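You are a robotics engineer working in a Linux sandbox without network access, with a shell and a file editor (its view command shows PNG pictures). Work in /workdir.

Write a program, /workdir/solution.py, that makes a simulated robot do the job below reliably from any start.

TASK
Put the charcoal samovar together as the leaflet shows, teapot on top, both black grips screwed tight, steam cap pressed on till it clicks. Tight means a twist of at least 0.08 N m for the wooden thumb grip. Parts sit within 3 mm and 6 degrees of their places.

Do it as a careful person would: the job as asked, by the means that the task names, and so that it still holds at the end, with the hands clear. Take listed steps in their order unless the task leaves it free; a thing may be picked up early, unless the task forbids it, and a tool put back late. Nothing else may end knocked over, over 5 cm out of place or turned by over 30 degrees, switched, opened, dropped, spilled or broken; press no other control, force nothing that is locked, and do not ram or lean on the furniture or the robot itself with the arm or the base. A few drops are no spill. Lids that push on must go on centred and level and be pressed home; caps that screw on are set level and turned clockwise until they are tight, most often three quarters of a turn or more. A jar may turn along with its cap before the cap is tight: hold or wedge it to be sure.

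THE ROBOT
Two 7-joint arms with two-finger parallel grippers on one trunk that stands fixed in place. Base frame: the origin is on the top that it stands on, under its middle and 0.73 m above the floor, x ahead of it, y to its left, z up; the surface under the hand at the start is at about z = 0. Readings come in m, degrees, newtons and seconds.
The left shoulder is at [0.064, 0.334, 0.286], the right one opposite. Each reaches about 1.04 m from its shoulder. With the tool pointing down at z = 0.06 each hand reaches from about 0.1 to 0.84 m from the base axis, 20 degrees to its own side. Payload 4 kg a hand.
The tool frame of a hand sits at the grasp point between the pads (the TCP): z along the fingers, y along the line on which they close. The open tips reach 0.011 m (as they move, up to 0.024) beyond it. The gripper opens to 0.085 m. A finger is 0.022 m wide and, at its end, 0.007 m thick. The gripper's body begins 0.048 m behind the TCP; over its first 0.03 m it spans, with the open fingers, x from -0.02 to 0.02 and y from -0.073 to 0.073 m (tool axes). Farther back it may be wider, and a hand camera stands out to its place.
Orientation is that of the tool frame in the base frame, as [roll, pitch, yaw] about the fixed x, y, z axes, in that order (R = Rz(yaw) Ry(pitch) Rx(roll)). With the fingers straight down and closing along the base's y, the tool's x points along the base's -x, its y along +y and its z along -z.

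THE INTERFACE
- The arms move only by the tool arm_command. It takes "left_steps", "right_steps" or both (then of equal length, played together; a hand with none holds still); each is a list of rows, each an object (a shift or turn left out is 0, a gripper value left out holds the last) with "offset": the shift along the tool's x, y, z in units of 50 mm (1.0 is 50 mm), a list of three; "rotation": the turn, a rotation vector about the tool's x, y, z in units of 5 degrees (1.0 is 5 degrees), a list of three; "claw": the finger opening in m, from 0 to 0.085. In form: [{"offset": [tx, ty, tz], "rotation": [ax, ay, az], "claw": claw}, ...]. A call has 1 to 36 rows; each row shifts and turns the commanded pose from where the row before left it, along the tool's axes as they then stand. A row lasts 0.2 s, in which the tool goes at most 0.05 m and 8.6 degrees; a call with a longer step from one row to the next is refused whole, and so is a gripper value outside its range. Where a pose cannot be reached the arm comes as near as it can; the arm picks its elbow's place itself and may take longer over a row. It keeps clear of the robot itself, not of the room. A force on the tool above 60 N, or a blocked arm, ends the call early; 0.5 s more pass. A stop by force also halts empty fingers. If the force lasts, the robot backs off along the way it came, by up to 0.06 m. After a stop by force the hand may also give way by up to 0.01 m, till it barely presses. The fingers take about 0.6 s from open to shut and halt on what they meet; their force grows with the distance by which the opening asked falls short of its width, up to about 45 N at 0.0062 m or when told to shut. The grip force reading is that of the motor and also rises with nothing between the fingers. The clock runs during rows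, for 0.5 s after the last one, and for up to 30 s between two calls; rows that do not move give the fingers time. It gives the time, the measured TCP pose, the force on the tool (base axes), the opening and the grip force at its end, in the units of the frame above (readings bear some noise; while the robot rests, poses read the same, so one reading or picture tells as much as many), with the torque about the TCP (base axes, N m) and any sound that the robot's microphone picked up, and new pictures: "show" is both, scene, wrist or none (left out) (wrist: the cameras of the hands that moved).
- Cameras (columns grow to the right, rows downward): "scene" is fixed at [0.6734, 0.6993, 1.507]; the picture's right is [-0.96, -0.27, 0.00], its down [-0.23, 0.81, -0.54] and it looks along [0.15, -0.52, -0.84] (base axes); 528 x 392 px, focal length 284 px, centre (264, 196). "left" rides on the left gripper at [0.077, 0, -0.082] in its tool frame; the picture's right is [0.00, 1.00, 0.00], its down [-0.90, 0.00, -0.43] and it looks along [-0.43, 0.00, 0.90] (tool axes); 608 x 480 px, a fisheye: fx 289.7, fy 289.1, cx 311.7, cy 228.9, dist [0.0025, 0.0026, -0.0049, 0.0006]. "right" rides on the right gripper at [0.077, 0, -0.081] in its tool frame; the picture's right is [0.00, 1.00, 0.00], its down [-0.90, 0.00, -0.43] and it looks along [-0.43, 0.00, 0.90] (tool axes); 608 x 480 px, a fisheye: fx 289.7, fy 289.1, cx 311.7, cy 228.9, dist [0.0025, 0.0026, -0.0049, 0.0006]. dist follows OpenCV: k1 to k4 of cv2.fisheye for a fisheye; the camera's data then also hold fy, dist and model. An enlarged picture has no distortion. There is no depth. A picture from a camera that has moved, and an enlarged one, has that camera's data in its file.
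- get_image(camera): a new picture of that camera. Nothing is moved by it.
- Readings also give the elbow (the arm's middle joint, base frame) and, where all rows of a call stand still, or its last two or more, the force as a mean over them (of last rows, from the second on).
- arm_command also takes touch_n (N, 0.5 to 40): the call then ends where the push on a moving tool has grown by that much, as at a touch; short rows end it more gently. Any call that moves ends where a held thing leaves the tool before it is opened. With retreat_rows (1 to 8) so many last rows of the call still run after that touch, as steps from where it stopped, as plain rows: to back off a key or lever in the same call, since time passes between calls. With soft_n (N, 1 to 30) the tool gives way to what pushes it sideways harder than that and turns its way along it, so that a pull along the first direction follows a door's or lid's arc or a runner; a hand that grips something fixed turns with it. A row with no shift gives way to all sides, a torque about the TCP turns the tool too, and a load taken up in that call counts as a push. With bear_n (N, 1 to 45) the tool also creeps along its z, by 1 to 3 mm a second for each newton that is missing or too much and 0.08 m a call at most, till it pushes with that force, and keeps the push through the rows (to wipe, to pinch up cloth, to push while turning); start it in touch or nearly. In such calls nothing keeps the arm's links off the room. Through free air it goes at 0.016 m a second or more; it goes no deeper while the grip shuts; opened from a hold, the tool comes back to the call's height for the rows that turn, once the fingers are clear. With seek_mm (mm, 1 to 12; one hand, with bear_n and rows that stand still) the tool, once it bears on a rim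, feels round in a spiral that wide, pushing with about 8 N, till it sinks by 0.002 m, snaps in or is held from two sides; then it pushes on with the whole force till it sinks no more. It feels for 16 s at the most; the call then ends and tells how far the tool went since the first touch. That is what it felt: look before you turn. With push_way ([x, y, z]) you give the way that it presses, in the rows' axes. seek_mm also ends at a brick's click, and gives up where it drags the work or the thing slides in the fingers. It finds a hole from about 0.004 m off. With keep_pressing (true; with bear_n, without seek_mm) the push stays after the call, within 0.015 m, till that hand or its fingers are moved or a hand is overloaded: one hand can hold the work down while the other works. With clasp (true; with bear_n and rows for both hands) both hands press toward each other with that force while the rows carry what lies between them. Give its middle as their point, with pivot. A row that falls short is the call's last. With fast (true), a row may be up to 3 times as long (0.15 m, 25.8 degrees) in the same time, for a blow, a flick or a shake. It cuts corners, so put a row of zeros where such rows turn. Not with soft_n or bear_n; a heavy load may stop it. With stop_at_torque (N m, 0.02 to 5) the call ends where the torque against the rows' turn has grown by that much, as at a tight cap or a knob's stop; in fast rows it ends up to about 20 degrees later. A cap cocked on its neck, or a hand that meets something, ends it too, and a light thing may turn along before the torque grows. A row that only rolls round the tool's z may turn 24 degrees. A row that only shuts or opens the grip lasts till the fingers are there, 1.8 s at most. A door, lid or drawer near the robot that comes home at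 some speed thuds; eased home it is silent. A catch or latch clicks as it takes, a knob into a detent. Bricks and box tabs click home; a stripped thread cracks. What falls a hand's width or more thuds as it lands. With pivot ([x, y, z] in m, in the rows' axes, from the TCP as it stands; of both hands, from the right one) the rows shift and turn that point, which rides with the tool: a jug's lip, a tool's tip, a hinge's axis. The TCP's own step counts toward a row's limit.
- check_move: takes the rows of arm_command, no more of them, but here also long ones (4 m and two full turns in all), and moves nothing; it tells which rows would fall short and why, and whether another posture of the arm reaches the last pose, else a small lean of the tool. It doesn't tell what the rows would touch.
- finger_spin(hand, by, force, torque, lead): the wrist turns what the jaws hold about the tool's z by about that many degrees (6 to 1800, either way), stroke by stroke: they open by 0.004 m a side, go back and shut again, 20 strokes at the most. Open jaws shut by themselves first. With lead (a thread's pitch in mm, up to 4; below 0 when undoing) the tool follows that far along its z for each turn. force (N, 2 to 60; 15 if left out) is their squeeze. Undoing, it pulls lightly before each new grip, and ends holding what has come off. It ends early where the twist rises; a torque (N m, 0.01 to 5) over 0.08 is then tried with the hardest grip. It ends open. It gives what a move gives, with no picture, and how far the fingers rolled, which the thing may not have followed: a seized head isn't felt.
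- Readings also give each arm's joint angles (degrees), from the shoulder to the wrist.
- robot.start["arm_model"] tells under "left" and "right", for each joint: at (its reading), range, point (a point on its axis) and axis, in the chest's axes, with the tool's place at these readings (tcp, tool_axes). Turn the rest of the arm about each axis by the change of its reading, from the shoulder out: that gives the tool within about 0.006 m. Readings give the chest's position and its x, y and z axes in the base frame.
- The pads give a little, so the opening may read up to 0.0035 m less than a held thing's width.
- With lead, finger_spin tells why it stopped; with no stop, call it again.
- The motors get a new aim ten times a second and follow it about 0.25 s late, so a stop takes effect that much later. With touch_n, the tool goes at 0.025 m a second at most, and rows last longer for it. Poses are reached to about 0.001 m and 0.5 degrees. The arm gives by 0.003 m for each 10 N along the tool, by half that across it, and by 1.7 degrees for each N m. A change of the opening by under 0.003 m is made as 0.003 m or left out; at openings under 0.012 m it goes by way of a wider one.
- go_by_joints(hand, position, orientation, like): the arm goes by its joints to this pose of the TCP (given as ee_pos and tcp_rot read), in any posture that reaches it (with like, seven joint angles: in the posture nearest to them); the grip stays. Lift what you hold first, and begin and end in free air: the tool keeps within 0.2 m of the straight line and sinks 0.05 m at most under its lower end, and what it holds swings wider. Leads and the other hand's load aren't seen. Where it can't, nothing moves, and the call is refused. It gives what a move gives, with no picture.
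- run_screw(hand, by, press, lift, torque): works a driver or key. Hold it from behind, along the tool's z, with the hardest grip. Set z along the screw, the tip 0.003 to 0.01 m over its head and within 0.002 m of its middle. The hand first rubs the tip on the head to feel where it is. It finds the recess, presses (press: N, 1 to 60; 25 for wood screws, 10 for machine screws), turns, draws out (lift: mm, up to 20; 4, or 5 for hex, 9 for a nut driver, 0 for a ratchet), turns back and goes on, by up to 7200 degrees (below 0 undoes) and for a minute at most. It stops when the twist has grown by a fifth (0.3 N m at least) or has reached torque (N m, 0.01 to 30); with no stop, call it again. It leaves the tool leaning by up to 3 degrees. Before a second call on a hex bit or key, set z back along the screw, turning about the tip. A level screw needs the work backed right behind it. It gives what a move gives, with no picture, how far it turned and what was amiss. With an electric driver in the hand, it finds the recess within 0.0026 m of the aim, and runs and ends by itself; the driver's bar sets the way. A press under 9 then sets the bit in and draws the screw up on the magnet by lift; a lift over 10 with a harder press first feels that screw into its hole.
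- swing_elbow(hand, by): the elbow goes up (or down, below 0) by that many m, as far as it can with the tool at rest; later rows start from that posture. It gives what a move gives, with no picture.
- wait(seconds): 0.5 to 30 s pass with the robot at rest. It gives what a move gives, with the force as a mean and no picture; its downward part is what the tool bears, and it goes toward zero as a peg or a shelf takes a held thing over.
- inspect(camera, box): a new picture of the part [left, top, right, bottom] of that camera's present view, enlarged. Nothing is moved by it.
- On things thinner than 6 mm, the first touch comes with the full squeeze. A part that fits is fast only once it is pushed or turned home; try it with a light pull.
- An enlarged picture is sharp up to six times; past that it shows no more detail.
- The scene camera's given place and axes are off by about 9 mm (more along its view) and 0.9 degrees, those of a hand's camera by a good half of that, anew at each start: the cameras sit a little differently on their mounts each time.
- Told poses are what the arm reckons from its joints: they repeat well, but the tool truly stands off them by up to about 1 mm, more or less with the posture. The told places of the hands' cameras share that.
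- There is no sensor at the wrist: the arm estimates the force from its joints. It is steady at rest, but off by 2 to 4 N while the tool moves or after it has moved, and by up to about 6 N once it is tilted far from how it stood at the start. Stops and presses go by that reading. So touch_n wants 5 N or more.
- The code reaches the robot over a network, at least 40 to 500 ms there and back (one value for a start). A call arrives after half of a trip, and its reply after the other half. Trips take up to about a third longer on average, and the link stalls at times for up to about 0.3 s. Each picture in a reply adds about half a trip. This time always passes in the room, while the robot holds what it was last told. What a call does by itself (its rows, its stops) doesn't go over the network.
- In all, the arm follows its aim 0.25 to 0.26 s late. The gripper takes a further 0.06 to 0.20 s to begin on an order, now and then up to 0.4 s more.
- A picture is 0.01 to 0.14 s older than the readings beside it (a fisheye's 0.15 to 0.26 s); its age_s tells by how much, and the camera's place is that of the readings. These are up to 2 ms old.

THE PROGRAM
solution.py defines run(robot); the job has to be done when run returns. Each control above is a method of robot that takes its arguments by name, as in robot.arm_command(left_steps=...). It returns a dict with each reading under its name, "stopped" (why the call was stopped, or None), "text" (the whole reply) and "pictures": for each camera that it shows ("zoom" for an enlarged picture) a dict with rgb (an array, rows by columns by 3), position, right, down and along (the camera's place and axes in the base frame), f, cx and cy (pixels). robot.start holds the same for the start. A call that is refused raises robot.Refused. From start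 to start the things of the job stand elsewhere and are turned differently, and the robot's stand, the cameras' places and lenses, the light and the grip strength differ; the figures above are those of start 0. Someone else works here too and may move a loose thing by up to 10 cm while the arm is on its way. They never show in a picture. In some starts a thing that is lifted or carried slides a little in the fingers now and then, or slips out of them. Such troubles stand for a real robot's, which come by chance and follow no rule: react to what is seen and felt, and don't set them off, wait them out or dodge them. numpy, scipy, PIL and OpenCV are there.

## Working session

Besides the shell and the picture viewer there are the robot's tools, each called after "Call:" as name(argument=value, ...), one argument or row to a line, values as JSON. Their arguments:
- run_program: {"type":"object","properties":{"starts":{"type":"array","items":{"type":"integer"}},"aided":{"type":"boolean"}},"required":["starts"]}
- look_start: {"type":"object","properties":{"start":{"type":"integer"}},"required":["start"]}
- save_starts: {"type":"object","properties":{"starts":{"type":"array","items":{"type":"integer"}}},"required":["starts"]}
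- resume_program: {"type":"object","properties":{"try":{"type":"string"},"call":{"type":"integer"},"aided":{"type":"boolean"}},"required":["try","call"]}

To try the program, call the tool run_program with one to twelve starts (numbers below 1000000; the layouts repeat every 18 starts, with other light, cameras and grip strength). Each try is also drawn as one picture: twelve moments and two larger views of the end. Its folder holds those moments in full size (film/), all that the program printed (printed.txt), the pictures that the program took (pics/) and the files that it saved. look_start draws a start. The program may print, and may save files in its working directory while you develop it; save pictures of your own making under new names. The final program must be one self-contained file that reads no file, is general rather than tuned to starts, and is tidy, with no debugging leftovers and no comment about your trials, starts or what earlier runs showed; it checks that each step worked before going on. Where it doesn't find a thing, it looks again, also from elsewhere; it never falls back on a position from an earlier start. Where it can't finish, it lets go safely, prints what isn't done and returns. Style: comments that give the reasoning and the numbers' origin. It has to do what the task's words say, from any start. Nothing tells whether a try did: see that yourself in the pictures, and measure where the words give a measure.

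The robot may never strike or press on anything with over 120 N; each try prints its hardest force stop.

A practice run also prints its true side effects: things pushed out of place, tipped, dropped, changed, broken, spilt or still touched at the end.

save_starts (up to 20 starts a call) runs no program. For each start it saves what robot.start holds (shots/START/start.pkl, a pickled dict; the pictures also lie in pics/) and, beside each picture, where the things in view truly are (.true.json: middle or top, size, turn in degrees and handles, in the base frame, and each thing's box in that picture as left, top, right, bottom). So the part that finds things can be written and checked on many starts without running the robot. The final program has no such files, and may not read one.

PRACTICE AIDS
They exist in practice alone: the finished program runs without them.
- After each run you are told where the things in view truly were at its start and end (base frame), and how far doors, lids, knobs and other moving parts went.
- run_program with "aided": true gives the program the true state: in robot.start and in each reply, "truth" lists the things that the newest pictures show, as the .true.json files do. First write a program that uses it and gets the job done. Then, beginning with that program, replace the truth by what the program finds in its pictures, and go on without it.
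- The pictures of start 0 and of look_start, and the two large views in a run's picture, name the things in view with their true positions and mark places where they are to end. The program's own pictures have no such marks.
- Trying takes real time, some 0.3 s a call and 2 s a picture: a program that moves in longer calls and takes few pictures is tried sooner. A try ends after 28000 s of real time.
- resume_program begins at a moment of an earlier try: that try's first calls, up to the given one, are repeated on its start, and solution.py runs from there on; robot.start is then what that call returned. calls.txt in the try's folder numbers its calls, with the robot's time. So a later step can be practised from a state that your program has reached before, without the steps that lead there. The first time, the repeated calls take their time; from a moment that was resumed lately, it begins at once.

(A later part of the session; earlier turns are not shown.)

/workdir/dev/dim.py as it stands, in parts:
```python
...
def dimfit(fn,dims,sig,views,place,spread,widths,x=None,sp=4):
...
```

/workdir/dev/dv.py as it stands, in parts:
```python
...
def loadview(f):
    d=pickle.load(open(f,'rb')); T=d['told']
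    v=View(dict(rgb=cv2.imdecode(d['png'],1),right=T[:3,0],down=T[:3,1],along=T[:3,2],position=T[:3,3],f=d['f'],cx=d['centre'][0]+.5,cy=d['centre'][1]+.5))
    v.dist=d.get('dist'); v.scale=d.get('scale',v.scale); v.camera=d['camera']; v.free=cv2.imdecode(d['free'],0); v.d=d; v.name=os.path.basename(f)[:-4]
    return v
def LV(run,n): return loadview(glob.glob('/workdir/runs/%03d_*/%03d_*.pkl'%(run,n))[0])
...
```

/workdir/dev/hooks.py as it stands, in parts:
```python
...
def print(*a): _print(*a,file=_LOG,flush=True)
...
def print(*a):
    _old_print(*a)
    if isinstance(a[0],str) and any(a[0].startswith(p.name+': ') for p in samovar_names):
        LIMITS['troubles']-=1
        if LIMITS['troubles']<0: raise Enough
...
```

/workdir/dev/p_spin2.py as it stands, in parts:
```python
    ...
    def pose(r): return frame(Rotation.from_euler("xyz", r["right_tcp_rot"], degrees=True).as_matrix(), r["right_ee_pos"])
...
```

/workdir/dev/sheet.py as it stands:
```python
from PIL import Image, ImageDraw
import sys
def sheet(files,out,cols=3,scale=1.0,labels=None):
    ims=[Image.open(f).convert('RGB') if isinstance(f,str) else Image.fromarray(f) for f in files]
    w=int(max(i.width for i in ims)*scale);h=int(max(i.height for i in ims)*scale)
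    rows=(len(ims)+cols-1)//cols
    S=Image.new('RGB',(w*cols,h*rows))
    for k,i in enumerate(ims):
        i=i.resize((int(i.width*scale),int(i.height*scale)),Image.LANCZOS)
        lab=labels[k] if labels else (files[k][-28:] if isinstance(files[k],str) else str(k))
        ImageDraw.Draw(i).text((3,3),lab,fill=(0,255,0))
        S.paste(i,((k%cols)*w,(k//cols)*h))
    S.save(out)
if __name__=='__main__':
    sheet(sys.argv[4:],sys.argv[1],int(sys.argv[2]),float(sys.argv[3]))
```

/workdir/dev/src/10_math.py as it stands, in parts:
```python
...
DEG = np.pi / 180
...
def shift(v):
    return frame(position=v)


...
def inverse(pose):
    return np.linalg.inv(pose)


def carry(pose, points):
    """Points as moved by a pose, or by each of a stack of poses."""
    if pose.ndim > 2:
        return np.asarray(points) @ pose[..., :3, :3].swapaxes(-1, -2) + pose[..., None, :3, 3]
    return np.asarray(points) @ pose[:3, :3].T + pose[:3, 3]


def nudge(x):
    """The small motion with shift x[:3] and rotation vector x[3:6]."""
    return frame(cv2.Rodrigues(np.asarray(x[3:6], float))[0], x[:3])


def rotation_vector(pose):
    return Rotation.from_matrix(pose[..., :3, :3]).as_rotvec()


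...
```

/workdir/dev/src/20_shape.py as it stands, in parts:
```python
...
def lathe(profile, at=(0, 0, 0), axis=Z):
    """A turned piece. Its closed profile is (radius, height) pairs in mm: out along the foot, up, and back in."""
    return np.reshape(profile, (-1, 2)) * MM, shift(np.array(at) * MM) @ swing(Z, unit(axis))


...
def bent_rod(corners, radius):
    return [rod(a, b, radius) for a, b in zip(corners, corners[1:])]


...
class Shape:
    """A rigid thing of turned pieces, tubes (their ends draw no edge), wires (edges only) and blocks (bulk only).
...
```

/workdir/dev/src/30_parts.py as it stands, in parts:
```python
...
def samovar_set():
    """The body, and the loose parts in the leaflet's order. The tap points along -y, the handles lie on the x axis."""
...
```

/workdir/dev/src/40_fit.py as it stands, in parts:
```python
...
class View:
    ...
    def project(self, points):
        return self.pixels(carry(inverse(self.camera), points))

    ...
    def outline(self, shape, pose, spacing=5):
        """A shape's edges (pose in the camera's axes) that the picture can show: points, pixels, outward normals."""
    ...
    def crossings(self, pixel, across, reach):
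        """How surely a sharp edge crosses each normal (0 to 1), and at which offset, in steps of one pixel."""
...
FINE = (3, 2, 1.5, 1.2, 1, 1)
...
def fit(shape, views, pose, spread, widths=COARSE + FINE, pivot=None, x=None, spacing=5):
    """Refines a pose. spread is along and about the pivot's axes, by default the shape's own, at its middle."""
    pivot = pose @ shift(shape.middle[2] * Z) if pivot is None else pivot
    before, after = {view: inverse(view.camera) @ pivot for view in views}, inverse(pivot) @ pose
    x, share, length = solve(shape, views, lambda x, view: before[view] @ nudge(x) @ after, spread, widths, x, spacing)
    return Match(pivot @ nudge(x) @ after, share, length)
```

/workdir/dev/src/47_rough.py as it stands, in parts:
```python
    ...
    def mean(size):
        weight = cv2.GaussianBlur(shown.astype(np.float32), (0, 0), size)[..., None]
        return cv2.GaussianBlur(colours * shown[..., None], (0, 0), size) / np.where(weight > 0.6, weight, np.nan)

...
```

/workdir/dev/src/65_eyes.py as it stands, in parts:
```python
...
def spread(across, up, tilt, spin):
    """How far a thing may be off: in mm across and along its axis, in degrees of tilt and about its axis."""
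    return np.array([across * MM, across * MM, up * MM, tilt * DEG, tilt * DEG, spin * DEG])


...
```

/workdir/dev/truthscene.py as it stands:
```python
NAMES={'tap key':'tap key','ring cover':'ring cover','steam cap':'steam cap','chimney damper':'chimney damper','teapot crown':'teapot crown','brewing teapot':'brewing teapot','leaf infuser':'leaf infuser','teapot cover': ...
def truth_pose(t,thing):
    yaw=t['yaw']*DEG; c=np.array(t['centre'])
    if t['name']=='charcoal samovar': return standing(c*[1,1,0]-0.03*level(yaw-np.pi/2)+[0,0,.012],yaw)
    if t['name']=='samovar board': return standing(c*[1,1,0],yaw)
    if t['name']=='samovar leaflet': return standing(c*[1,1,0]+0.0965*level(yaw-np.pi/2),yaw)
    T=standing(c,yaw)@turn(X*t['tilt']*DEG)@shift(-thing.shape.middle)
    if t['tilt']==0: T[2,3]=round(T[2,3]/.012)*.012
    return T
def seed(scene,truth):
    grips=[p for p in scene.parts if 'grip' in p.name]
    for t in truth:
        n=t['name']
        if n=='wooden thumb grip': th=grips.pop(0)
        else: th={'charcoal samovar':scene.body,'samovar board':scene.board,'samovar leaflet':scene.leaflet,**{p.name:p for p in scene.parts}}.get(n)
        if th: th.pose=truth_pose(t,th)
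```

View /tmp/a.png

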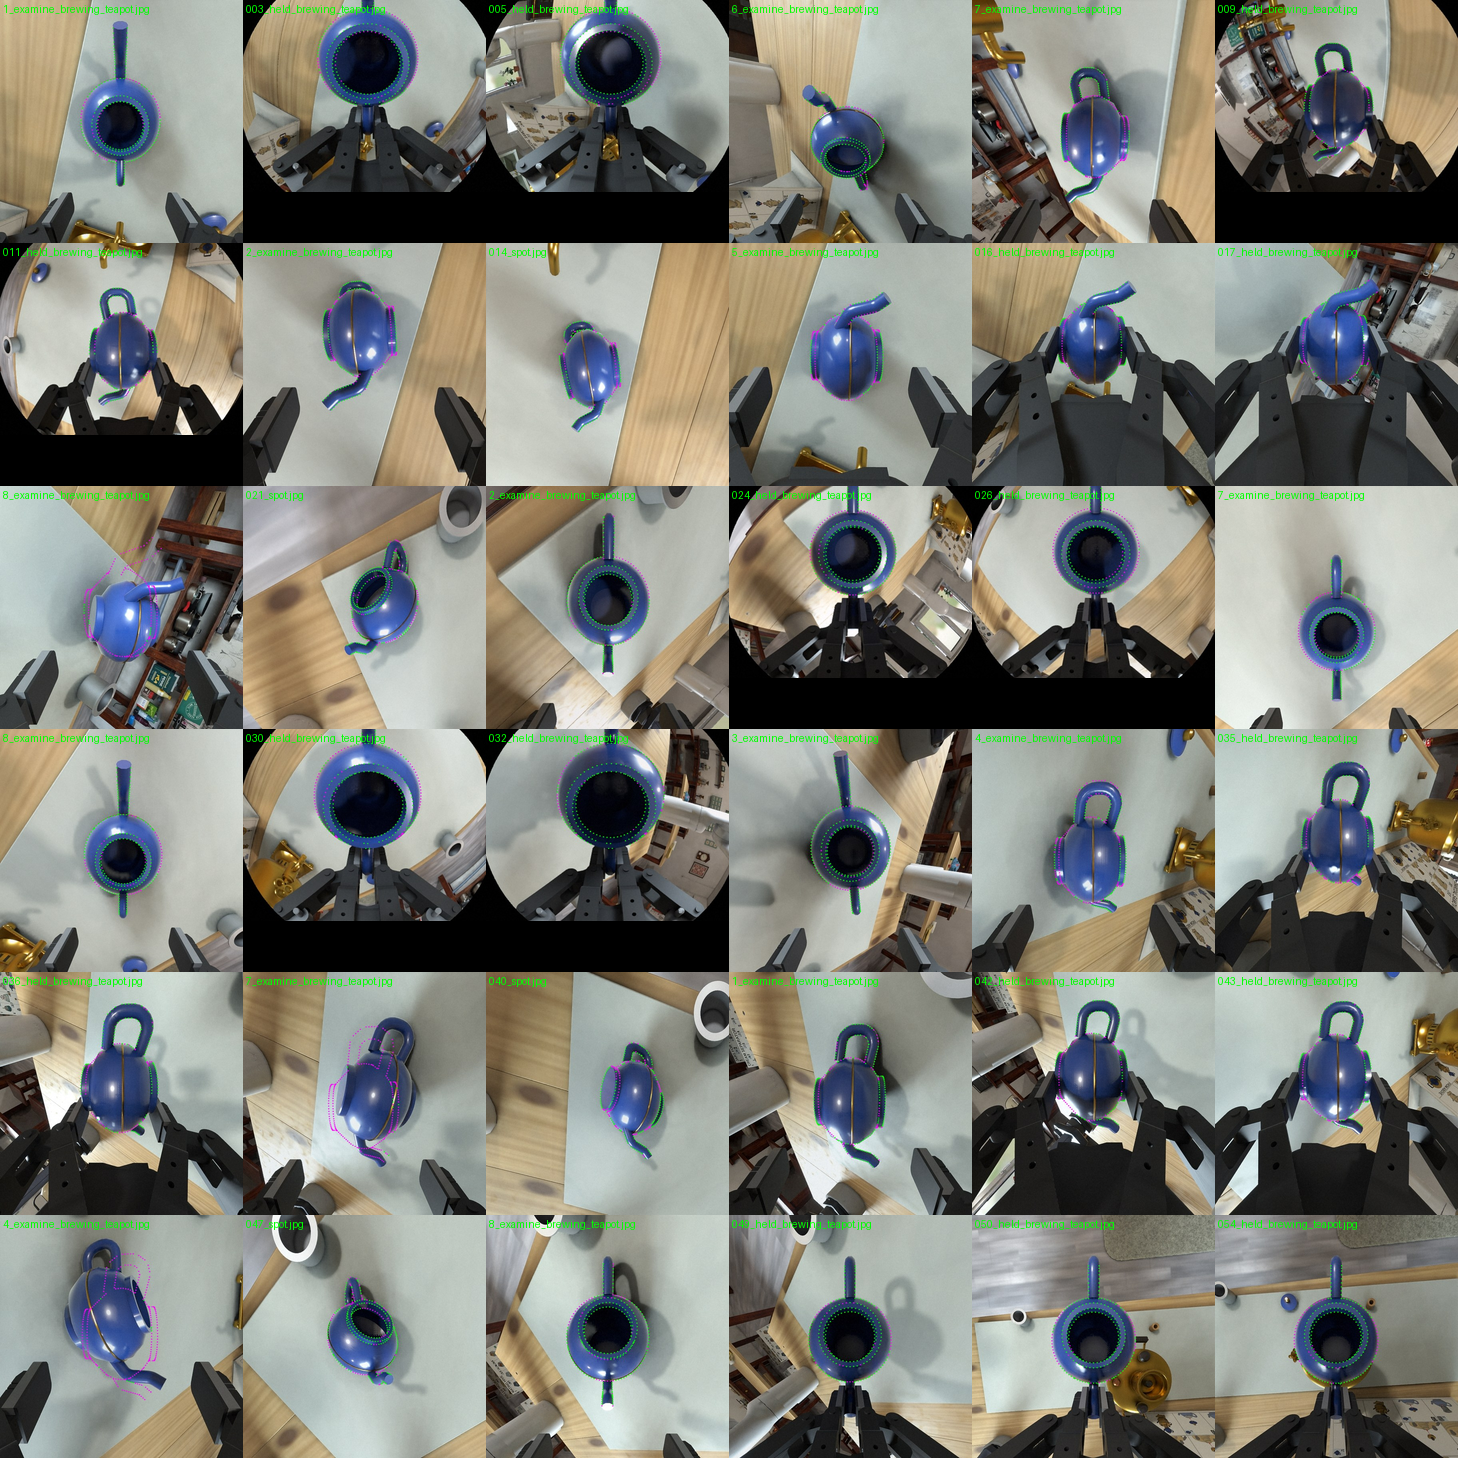

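```bash
cd /workdir && export OMP_NUM_THREADS=1 && cat dev/dim.py | head -40; cat > /tmp/v.py <<'EOF'
exec(open('/workdir/dev/dv.py').read())
pot=samovar_set()[1][7]; ims=[]
for n in (15,41,36,12):
    v=LV(60,n); P=v.d['pose']; c=v.project(carry(P,pot.shape.middle)); r=v.f*.062/np.linalg.norm(v.camera[:3,3]-carry(P,pot.shape.middle))
    k=700/(2*r); M=np.array([[k,0,350-k*c[0]],[0,k,350-k*c[1]]]); im=cv2.warpAffine(v.rgb,M,(700,700),flags=cv2.INTER_CUBIC)
    p,px,ac,l,o=v.outline(pot.shape,inverse(v.camera)@P,4); s,off=v.crossings(px,ac,3); g=(s*np.exp(-.5*off**2)).max(1)
    for q,kk in zip(px@M[:,:2].T+M[:,2],g): cv2.circle(im,(int(q[0]*8),int(q[1]*8)),10,(0,255,0) if kk>.4 else (255,0,255),-1,cv2.LINE_AA,3)
    ims.append(im)
cv2.imwrite('/tmp/a.png',np.vstack([np.hstack(ims[:2]),np.hstack(ims[2:])])[...,::-1])
EOF
python /tmp/v.py
```

```text
exec(open('/workdir/dev/dv.py').read())
from scipy.spatial import cKDTree
def dimfit(fn,dims,sig,views,place,spread,widths,x=None,sp=4):
    keys=[k for k in dims if sig.get(k,1)>0]; d=dict(dims); d0=dict(dims)
    spread=np.array(spread,float); x=np.zeros(len(spread)) if x is None else np.array(x); loose=np.flatnonzero(spread)
    S=np.r_[spread[loose],[sig.get(k,1) for k in keys]]
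    for w in widths:
        sh=fn(**d); shs=[fn(**{**d,k:d[k]+0.002}) for k in keys]
        N=np.diag(S**-2.); g=-np.r_[x[loose],[d[k]-d0[k] for k in keys]]/S**2; rep=[]
        for v in views:
            T=place(x,v); p,px,ac,l,o=v.outline(sh,T,sp)
            if not len(p): continue
            s,off=v.crossings(px,ac,int(2.5*w+1)); near=s*np.exp(-.5*(off/w)**2)
            if w<2: near=near*(near==near.max(1,keepdims=True))
            W=near.sum(1); m=(near*off).sum(1)/(W+1e-9); W=l*W/(W+.3)/max(1,w/2)**2
            J=[((v.pixels(carry(place(x+1e-5*np.eye(len(x))[i],v),p))-px)*ac).sum(1)/1e-5 for i in loose]
            for s2 in shs:
                p2,px2,*_=v.outline(s2,T,sp); dd,i=cKDTree(p2).query(p); J.append(((px2[i]-px)*ac).sum(1)/0.002*(dd<2e-5))
            J=np.array(J).T; N+=J.T@(J*W[:,None]); g+=J.T@(W*m); rep.append('%.2f/%.2f'%(W.sum()/l.sum(),np.sqrt(W@m**2/W.sum())))
        dx=np.linalg.solve(N,g); x[loose]+=dx[:len(loose)]
        for k,e in zip(keys,dx[len(loose):]): d[k]+=e
    sd=np.sqrt(np.diag(np.linalg.inv(N)))[len(loose):]
    print(' '.join(rep)); print(', '.join('%s=%.2f(%.2f)'%(k,d[k],s) for k,s in zip(keys,sd)))
    return x,d
def mask_fingers(v):
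    pass
```

View /tmp/a.png

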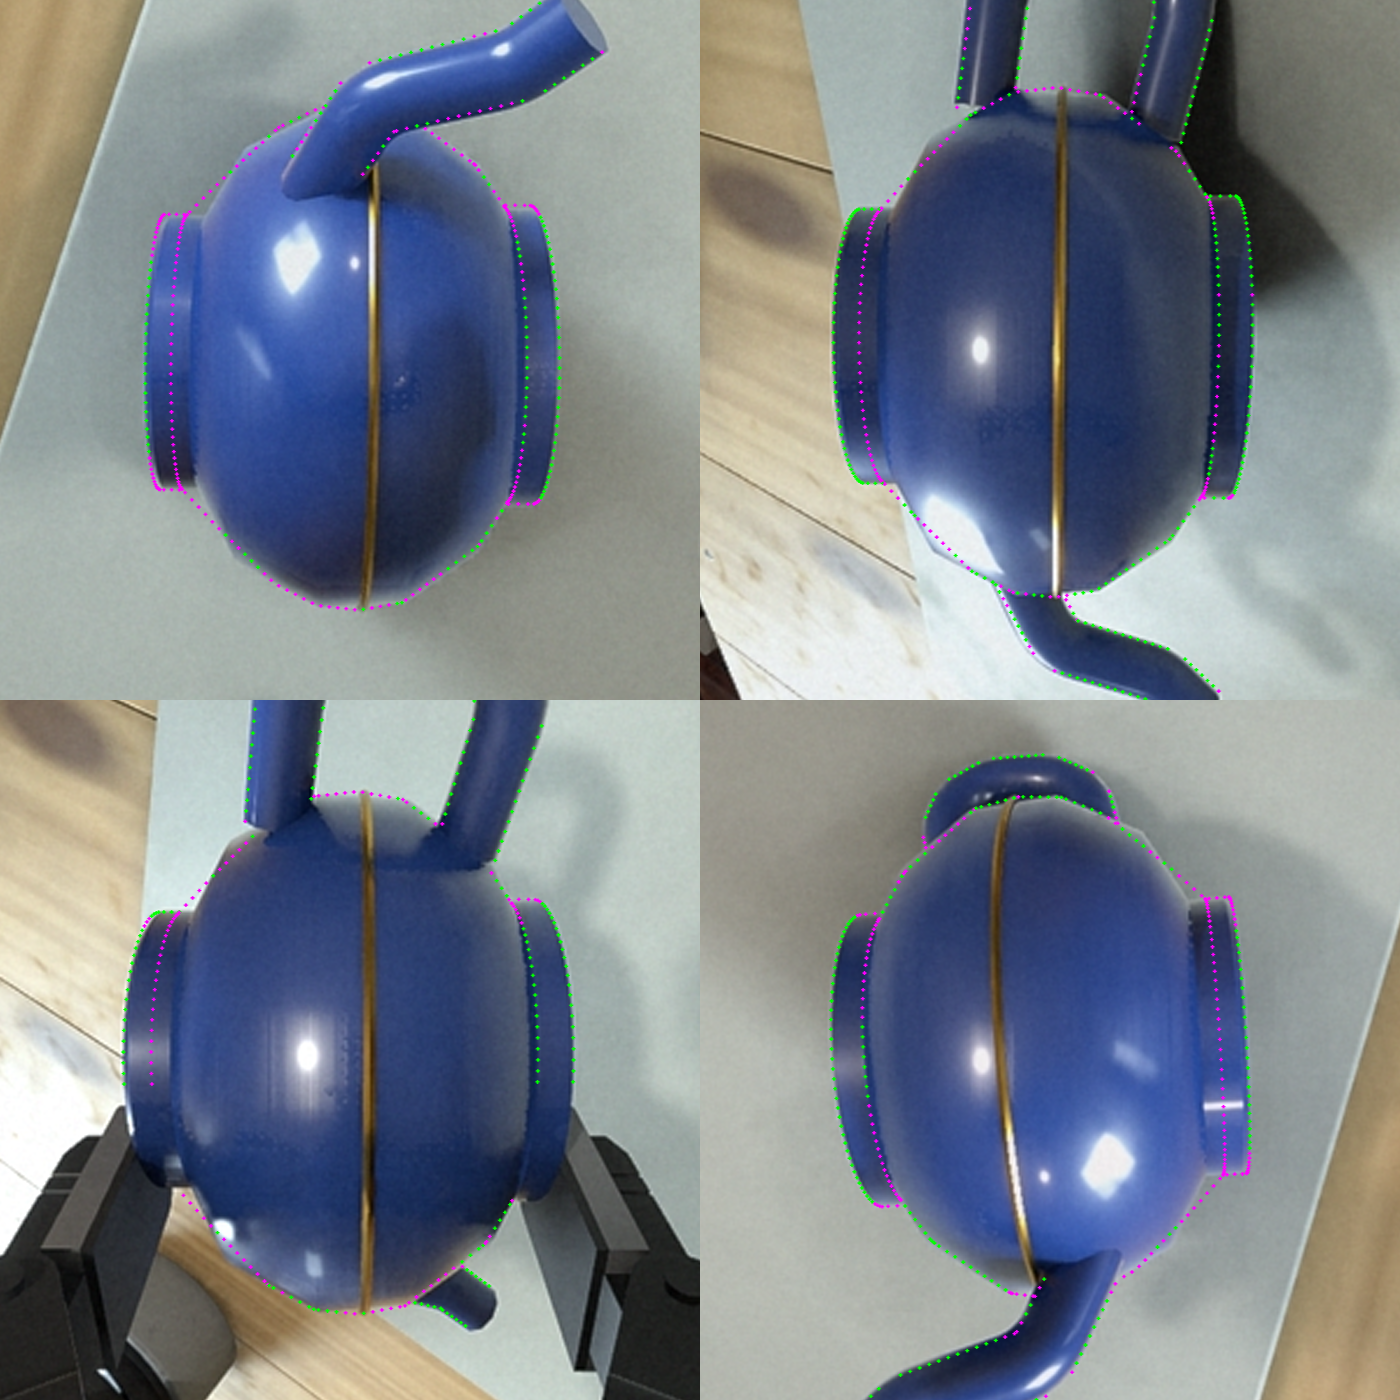

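```bash
cd /workdir && export OMP_NUM_THREADS=1 && cat > dev/t38.py <<'EOF'
exec(open('/workdir/dev/dim.py').read())
def pot(fr,fz,r1,z1,r2,z2,r3,z3,r4,z4,nr,nz,top,bz,bw,hr,sr,**k):
    handle=[(-35,0,k['h0z']),(k['h1x'],0,k['h1z']),(k['h2x'],0,k['h2z']),(k['h3x'],0,k['h3z']),(k['h4x'],0,k['h4z']),(k['h5x'],0,k['h5z']),(-39,0,k['h6z'])]
    spout=[(41,0,k['s0z']),(k['s1x'],0,k['s1z']),(k['s2x'],0,k['s2z']),(k['s3x'],0,62)]
    belly=lathe([0,0,fr,0,fr,fz,r1,z1,r2,z2,r3,z3,r4,z4,nr,nz,nr,top,21.9,top,21.9,57,34,45,38.5,33,35,21,24,12,0,5])
    band=lathe([42,bz-bw,43.6,bz-bw,43.6,bz+bw,42,bz+bw])
    return Shape([belly,band],bent_rod(handle,hr)+bent_rod(spout,sr))
d=dict(fr=24,fz=6.5,r1=35,z1=13.5,r2=42.7,z2=27,r3=42.5,z3=40.5,r4=35,z4=52,nr=26,nz=58,top=64,bz=34,bw=.7,hr=4.6,sr=5.1,
 h0z=50,h1x=-55.4,h1z=54.7,h2x=-63.5,h2z=52.5,h3x=-68.4,h3z=45.3,h4x=-68.1,h4z=33.4,h5x=-62,h5z=25.3,h6z=21.6,s0z=26.7,s1x=56,s1z=34.3,s2x=62.4,s2z=54.3,s3x=70)
V=[LV(60,n) for n in (15,41,36,12,7,34,42,35,14,40,21,47,6,1,22)]+[LV(59,n) for n in (13,16,17,12,2)]
P={v:v.d['pose'] for v in V}; idx={v:i for i,v in enumerate(V)}
sig={k:1.5 for k in d}; sig.update(top=0,nr=.1,bw=.2,hr=.2,sr=.2)
for rnd,widths in enumerate([(3,3,2,2),(2,1.5,1.2,1)]):
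    sh=pot(**d)
    for v in V: P[v]=fit(sh,[v],P[v],spread(2,2,2,2),FINE).pose
    # dims with poses: small per-view normal equations through one joint solve
    pre={v:inverse(v.camera)@P[v] for v in V}
    x,d=dimfit(pot,d,sig,V,lambda x,v:pre[v]@nudge(x[6*idx[v]:6*idx[v]+6]),np.tile(spread(1,1,2,2),len(V)),widths)
    for v in V: P[v]=P[v]@nudge(x[6*idx[v]:6*idx[v]+6])
sh=pot(**d); old=samovar_set()[1][7].shape
for v in V:
    a=fit(old,[v],P[v],spread(2,2,2,2),FINE); b=fit(sh,[v],P[v],spread(2,2,2,2),FINE); print(v.name,'%.2f %.0f -> %.2f %.0f'%(a.share,a.merit,b.share,b.merit))
pickle.dump((d,[P[v] for v in V]),open('/tmp/potdims.pkl','wb'))
ims=[]
for v in V[:4]:
    Q=P[v]; c=v.project(carry(Q,sh.middle)); r=v.f*.075/np.linalg.norm(v.camera[:3,3]-carry(Q,sh.middle))
    k=700/(2*r); M=np.array([[k,0,350-k*c[0]],[0,k,350-k*c[1]]]); im=cv2.warpAffine(v.rgb,M,(700,700),flags=cv2.INTER_CUBIC)
    p,px,ac,l,o=v.outline(sh,inverse(v.camera)@Q,4); s,off=v.crossings(px,ac,3); g=(s*np.exp(-.5*off**2)).max(1)
    for q,kk in zip(px@M[:,:2].T+M[:,2],g): cv2.circle(im,(int(q[0]*8),int(q[1]*8)),10,(0,255,0) if kk>.4 else (255,0,255),-1,cv2.LINE_AA,3)
    ims.append(im)
cv2.imwrite('/tmp/a.png',np.vstack([np.hstack(ims[:2]),np.hstack(ims[2:])])[...,::-1])
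EOF
time python dev/t38.py
```

```text
0.73/0.71 0.72/0.73 0.72/0.66 0.72/0.64 0.72/0.66 0.72/0.63 0.69/0.69 0.71/0.66 0.72/0.76 0.72/0.75 0.72/0.68 0.71/0.77 0.74/0.79 0.71/0.99 0.73/0.87 0.69/0.93 0.70/0.91 0.72/0.93 0.69/0.89 0.69/0.92
fr=23.36(0.05), fz=7.23(0.03), r1=35.36(0.09), z1=13.24(0.08), r2=42.41(0.06), z2=27.23(0.18), r3=42.11(0.05), z3=40.44(0.14), r4=34.00(0.12), z4=53.85(0.12), nr=26.03(0.02), nz=58.38(0.03), bz=34.80(0.03), bw=0.18(0.01), hr=4.63(0.01), sr=5.14(0.02), h0z=49.63(0.09), h1x=-56.12(0.23), h1z=54.88(0.07), h2x=-63.42(0.19), h2z=52.46(0.16), h3x=-68.26(0.08), h3z=45.61(0.20), h4x=-67.93(0.09), h4z=33.05(0.17), h5x=-61.41(0.15), h5z=25.28(0.09), h6z=21.49(0.09), s0z=26.67(0.13), s1x=56.60(0.12), s1z=34.34(0.15), s2x=63.01(0.14), s2z=53.98(0.24), s3x=70.81(0.15)
0.64/0.73 0.65/0.67 0.65/0.60 0.65/0.61 0.66/0.56 0.64/0.67 0.62/0.55 0.63/0.76 0.60/0.86 0.64/0.64 0.64/0.62 0.62/0.68 0.67/0.56 0.63/0.55 0.66/0.54 0.58/0.82 0.60/0.74 0.60/0.81 0.59/0.73 0.57/0.83
fr=23.17(0.05), fz=6.85(0.04), r1=35.57(0.09), z1=13.42(0.09), r2=42.47(0.07), z2=27.15(0.20), r3=42.15(0.05), z3=41.02(0.16), r4=33.71(0.13), z4=54.13(0.13), nr=25.95(0.02), nz=58.32(0.03), bz=34.83(0.03), bw=0.00(0.01), hr=4.60(0.01), sr=5.14(0.02), h0z=49.64(0.09), h1x=-56.36(0.23), h1z=54.81(0.08), h2x=-63.71(0.20), h2z=52.19(0.17), h3x=-68.29(0.09), h3z=45.36(0.21), h4x=-67.89(0.09), h4z=32.92(0.18), h5x=-61.37(0.16), h5z=25.17(0.09), h6z=21.44(0.09), s0z=27.06(0.14), s1x=56.43(0.12), s1z=34.37(0.15), s2x=62.67(0.14), s2z=54.00(0.24), s3x=70.60(0.15)
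015_examine_brewing_teapot 0.56 380 -> 0.69 774
041_examine_brewing_teapot 0.58 574 -> 0.72 1053
036_held_brewing_teapot 0.62 523 -> 0.74 972
012_examine_brewing_teapot 0.59 480 -> 0.73 942
007_examine_brewing_teapot 0.52 350 -> 0.75 940
034_examine_brewing_teapot 0.62 620 -> 0.71 970
042_held_brewing_teapot 0.58 451 -> 0.71 871
035_held_brewing_teapot 0.58 372 -> 0.68 645
014_spot 0.57 379 -> 0.64 604
040_spot 0.61 503 -> 0.71 812
021_spot 0.71 866 -> 0.72 1027
047_spot 0.68 757 -> 0.67 875
006_examine_brewing_teapot 0.73 864 -> 0.77 1060
001_examine_brewing_teapot 0.74 1380 -> 0.73 1430
022_examine_brewing_teapot 0.81 1589 -> 0.80 1647
013_examine_brewing_teapot 0.52 428 -> 0.60 700
016_examine_brewing_teapot 0.58 493 -> 0.64 742
017_examine_brewing_teapot 0.72 1129 -> 0.69 1053
012_spot 0.61 582 -> 0.61 678
002_spot 0.59 523 -> 0.59 601
real	0m36.001s
user	0m34.617s
sys	0m0.254s
```

View /tmp/a.png

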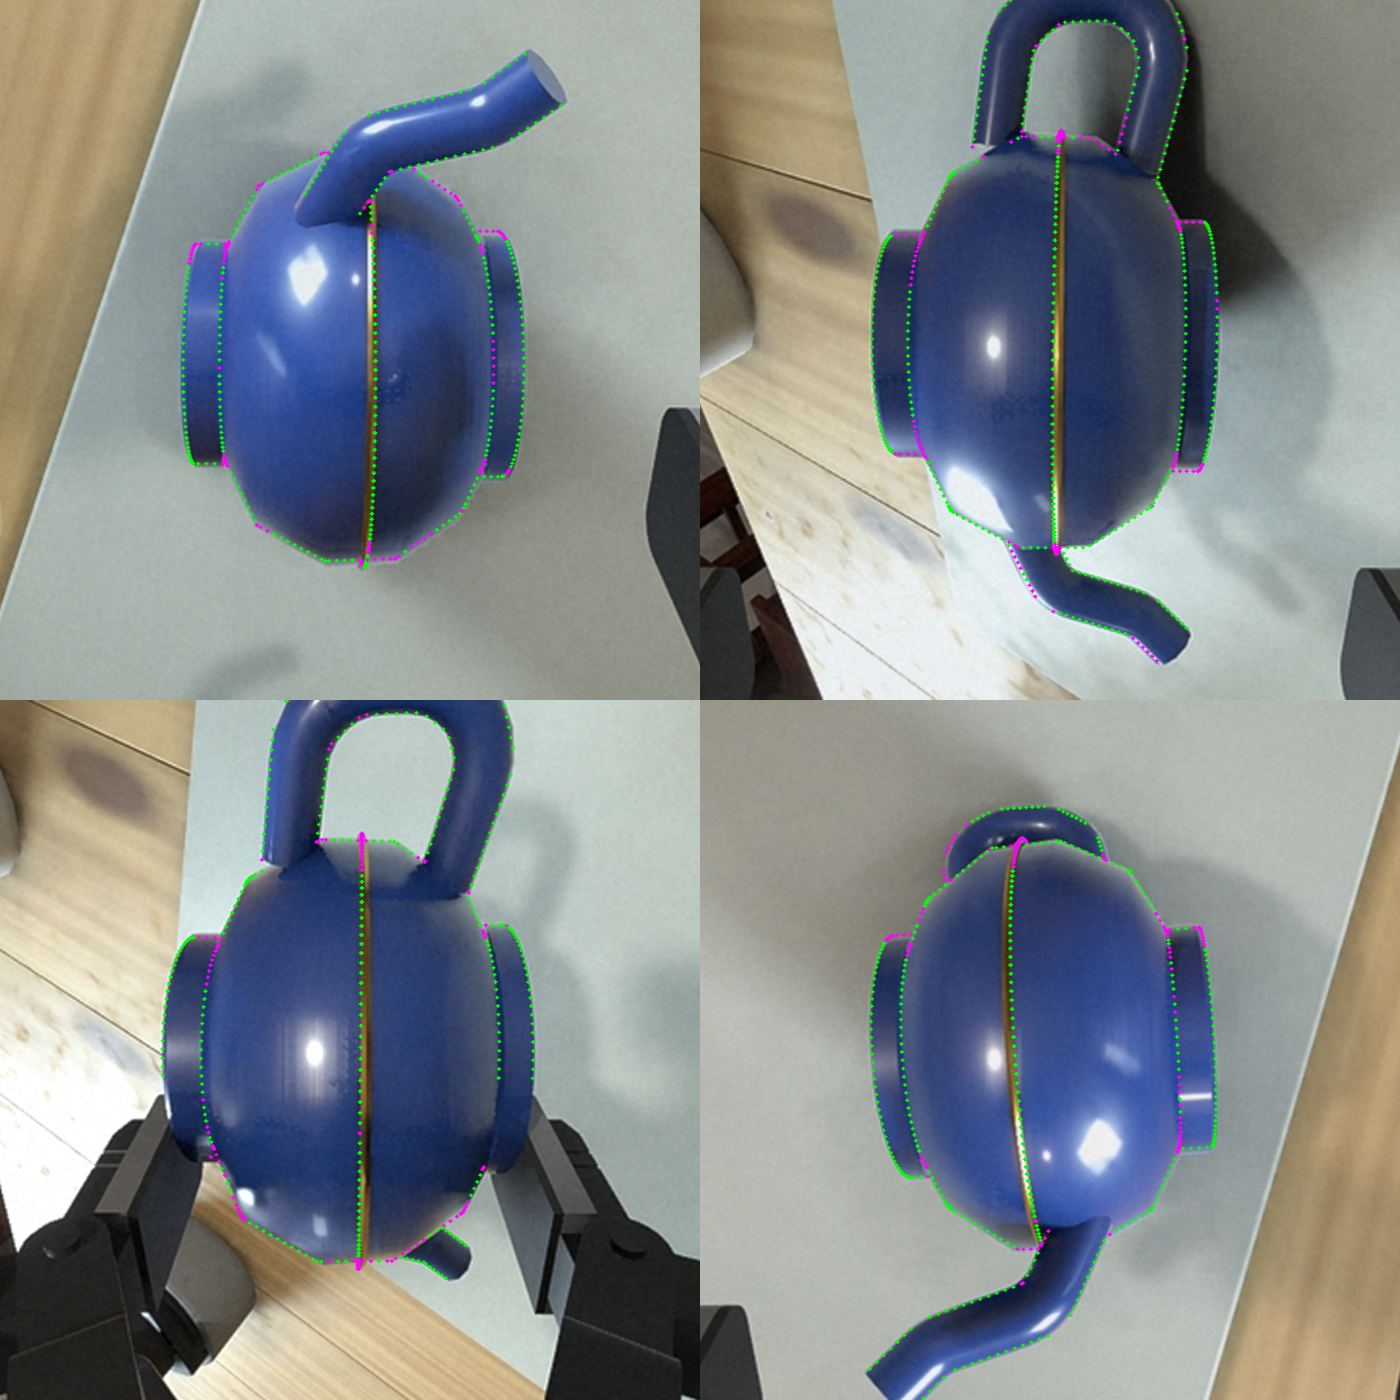

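```bash
cd /workdir && export OMP_NUM_THREADS=1 && cat > dev/t39.py <<'EOF'
exec(open('/workdir/dev/dv.py').read())
handle = [(-35, 0, 49.7), (-56, 0, 54.8), (-63.6, 0, 52.3), (-68.3, 0, 45.3), (-68, 0, 33), (-61.5, 0, 25.2),(-39, 0, 21.5)]
spout = [(41, 0, 26.9), (56.3, 0, 34.3), (62.6, 0, 54.1), (70.4, 0, 62)]
def mk(band):
    belly=lathe([0,0,23.5,0,23.5,7,35.5,13.4,42.5,27,*band,42.2,41,33.8,54,26,58.3,26,64,21.9,64,21.9,57,34,45,38.5,33,35,21,24,12,0,5])
    return Shape([belly],bent_rod(handle,4.6)+bent_rod(spout,5.1))
S=[samovar_set()[1][7].shape,mk([]),mk([42.4,33.3,43,33.6,43,34.4,42.3,34.7]),mk([42.4,33.3,43.1,34,42.3,34.7])]
F=sorted(f for p in ('04[1-4]','05[19]','060') for f in glob.glob('runs/%s_*/*brewing_teapot.pkl'%p))
rows={}
for f in F[::2]:
    v=loadview(f); P=v.d['pose']
    M=[fit(s,[v],P,spread(1.5,1,1.5,1.5),FINE) for s in S]
    if M[0].share<.45: continue
    kind=('held' if 'held' in f else 'exam' if 'exam' in f else 'seat')+('T' if P[2,2]<.9 else '')
    rows.setdefault(kind,[]).append([[m.share,m.merit,*((inverse(M[0].pose)@m.pose@shift(.033*Z))[:3,3]*1e3-[0,0,33]),*rotation_vector(inverse(M[0].pose)@m.pose)/DEG] for m in M])
np.set_printoptions(precision=2)
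for k,r in rows.items(): r=np.array(r); print(k,len(r)); print(np.c_[r.mean(0),r[:,:,0].min(0),r[:,:,2:].std(0)])
EOF
time python dev/t39.py
```

```text
Traceback (most recent call last):
  File "/workdir/dev/t39.py", line 11, in <module>
    v=loadview(f); P=v.d['pose']
  File "<string>", line 21, in loadview
KeyError: 'told'

real	0m5.762s
user	0m5.320s
sys	0m0.129s
```

```bash
cd /workdir && export OMP_NUM_THREADS=1 && sed -i "s#runs/%s_\*/\*brewing#runs/%s_*/[0-9]*brewing#" dev/t39.py && time python dev/t39.py
```

```text
exam 11
[[   0.7  1034.92    0.      0.     -0.      0.     -0.     -0.      0.64    0.      0.      0.      0.      0.      0.  ]
 [   0.7  1042.01   -0.03   -0.01    0.02   -0.03    0.05   -0.01    0.64    0.15    0.09    0.11    0.21    0.31    0.01]
 [   0.7  1041.95   -0.03   -0.03    0.03   -0.06    0.06   -0.01    0.64    0.14    0.08    0.1     0.2     0.29    0.02]
 [   0.7  1043.48   -0.03   -0.02    0.03   -0.05    0.07   -0.01    0.64    0.14    0.08    0.1     0.2     0.29    0.02]]
held 21
[[   0.73 1315.05    0.     -0.     -0.     -0.      0.     -0.      0.47    0.      0.      0.      0.      0.      0.  ]
 [   0.74 1340.98    0.06    0.01   -0.01   -0.01   -0.06    0.02    0.58    0.13    0.03    0.03    0.16    0.11    0.06]
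 [   0.74 1347.69    0.06    0.01   -0.02   -0.01   -0.19    0.03    0.62    0.15    0.03    0.05    0.19    0.54    0.09]
 [   0.74 1347.01    0.06    0.01   -0.01   -0.01   -0.18    0.03    0.61    0.16    0.03    0.04    0.18    0.46    0.09]]
seat 46
[[   0.7  1521.88   -0.      0.     -0.     -0.     -0.     -0.      0.47    0.      0.      0.      0.      0.      0.  ]
 [   0.71 1571.25   -0.05   -0.02    0.12   -0.01    0.03    0.02    0.46    0.21    0.1     0.25    0.17    0.34    0.06]
 [   0.7  1597.67   -0.04   -0.      0.04   -0.      0.02    0.01    0.46    0.17    0.11    0.25    0.18    0.3     0.06]
 [   0.7  1599.97   -0.04   -0.      0.07   -0.      0.03    0.02    0.46    0.18    0.1     0.25    0.17    0.3     0.06]]
heldT 7
[[  0.65 695.8    0.     0.     0.     0.    -0.     0.     0.54   0.     0.     0.     0.     0.     0.  ]
 [  0.7  778.33   0.03  -0.02  -0.1    0.63   0.01  -0.17   0.65   0.09   0.19   0.15   0.79   0.23   0.67]
 [  0.69 888.48   0.03  -0.05  -0.23   0.21   0.1   -0.21   0.63   0.16   0.23   0.23   1.56   0.6    0.66]
 [  0.68 846.14   0.03  -0.05  -0.23   0.15   0.08  -0.21   0.61   0.15   0.22   0.23   1.54   0.61   0.64]]
examT 4
[[  0.67 785.17  -0.     0.    -0.     0.    -0.    -0.     0.52   0.     0.     0.     0.     0.     0.  ]
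 [  0.71 860.58   0.34   0.11   0.1   -0.12  -0.22   0.06   0.56   0.76   0.14   0.18   0.19   0.46   0.14]
 [  0.69 987.97   0.49   0.23  -0.01   0.42  -0.38   0.03   0.58   0.75   0.39   0.32   0.74   0.31   0.03]
 [  0.69 970.34   0.47   0.23   0.01   0.39  -0.27   0.08   0.59   0.76   0.36   0.28   0.65   0.2    0.14]]
real	0m16.765s
user	0m15.802s
sys	0m0.222s
```

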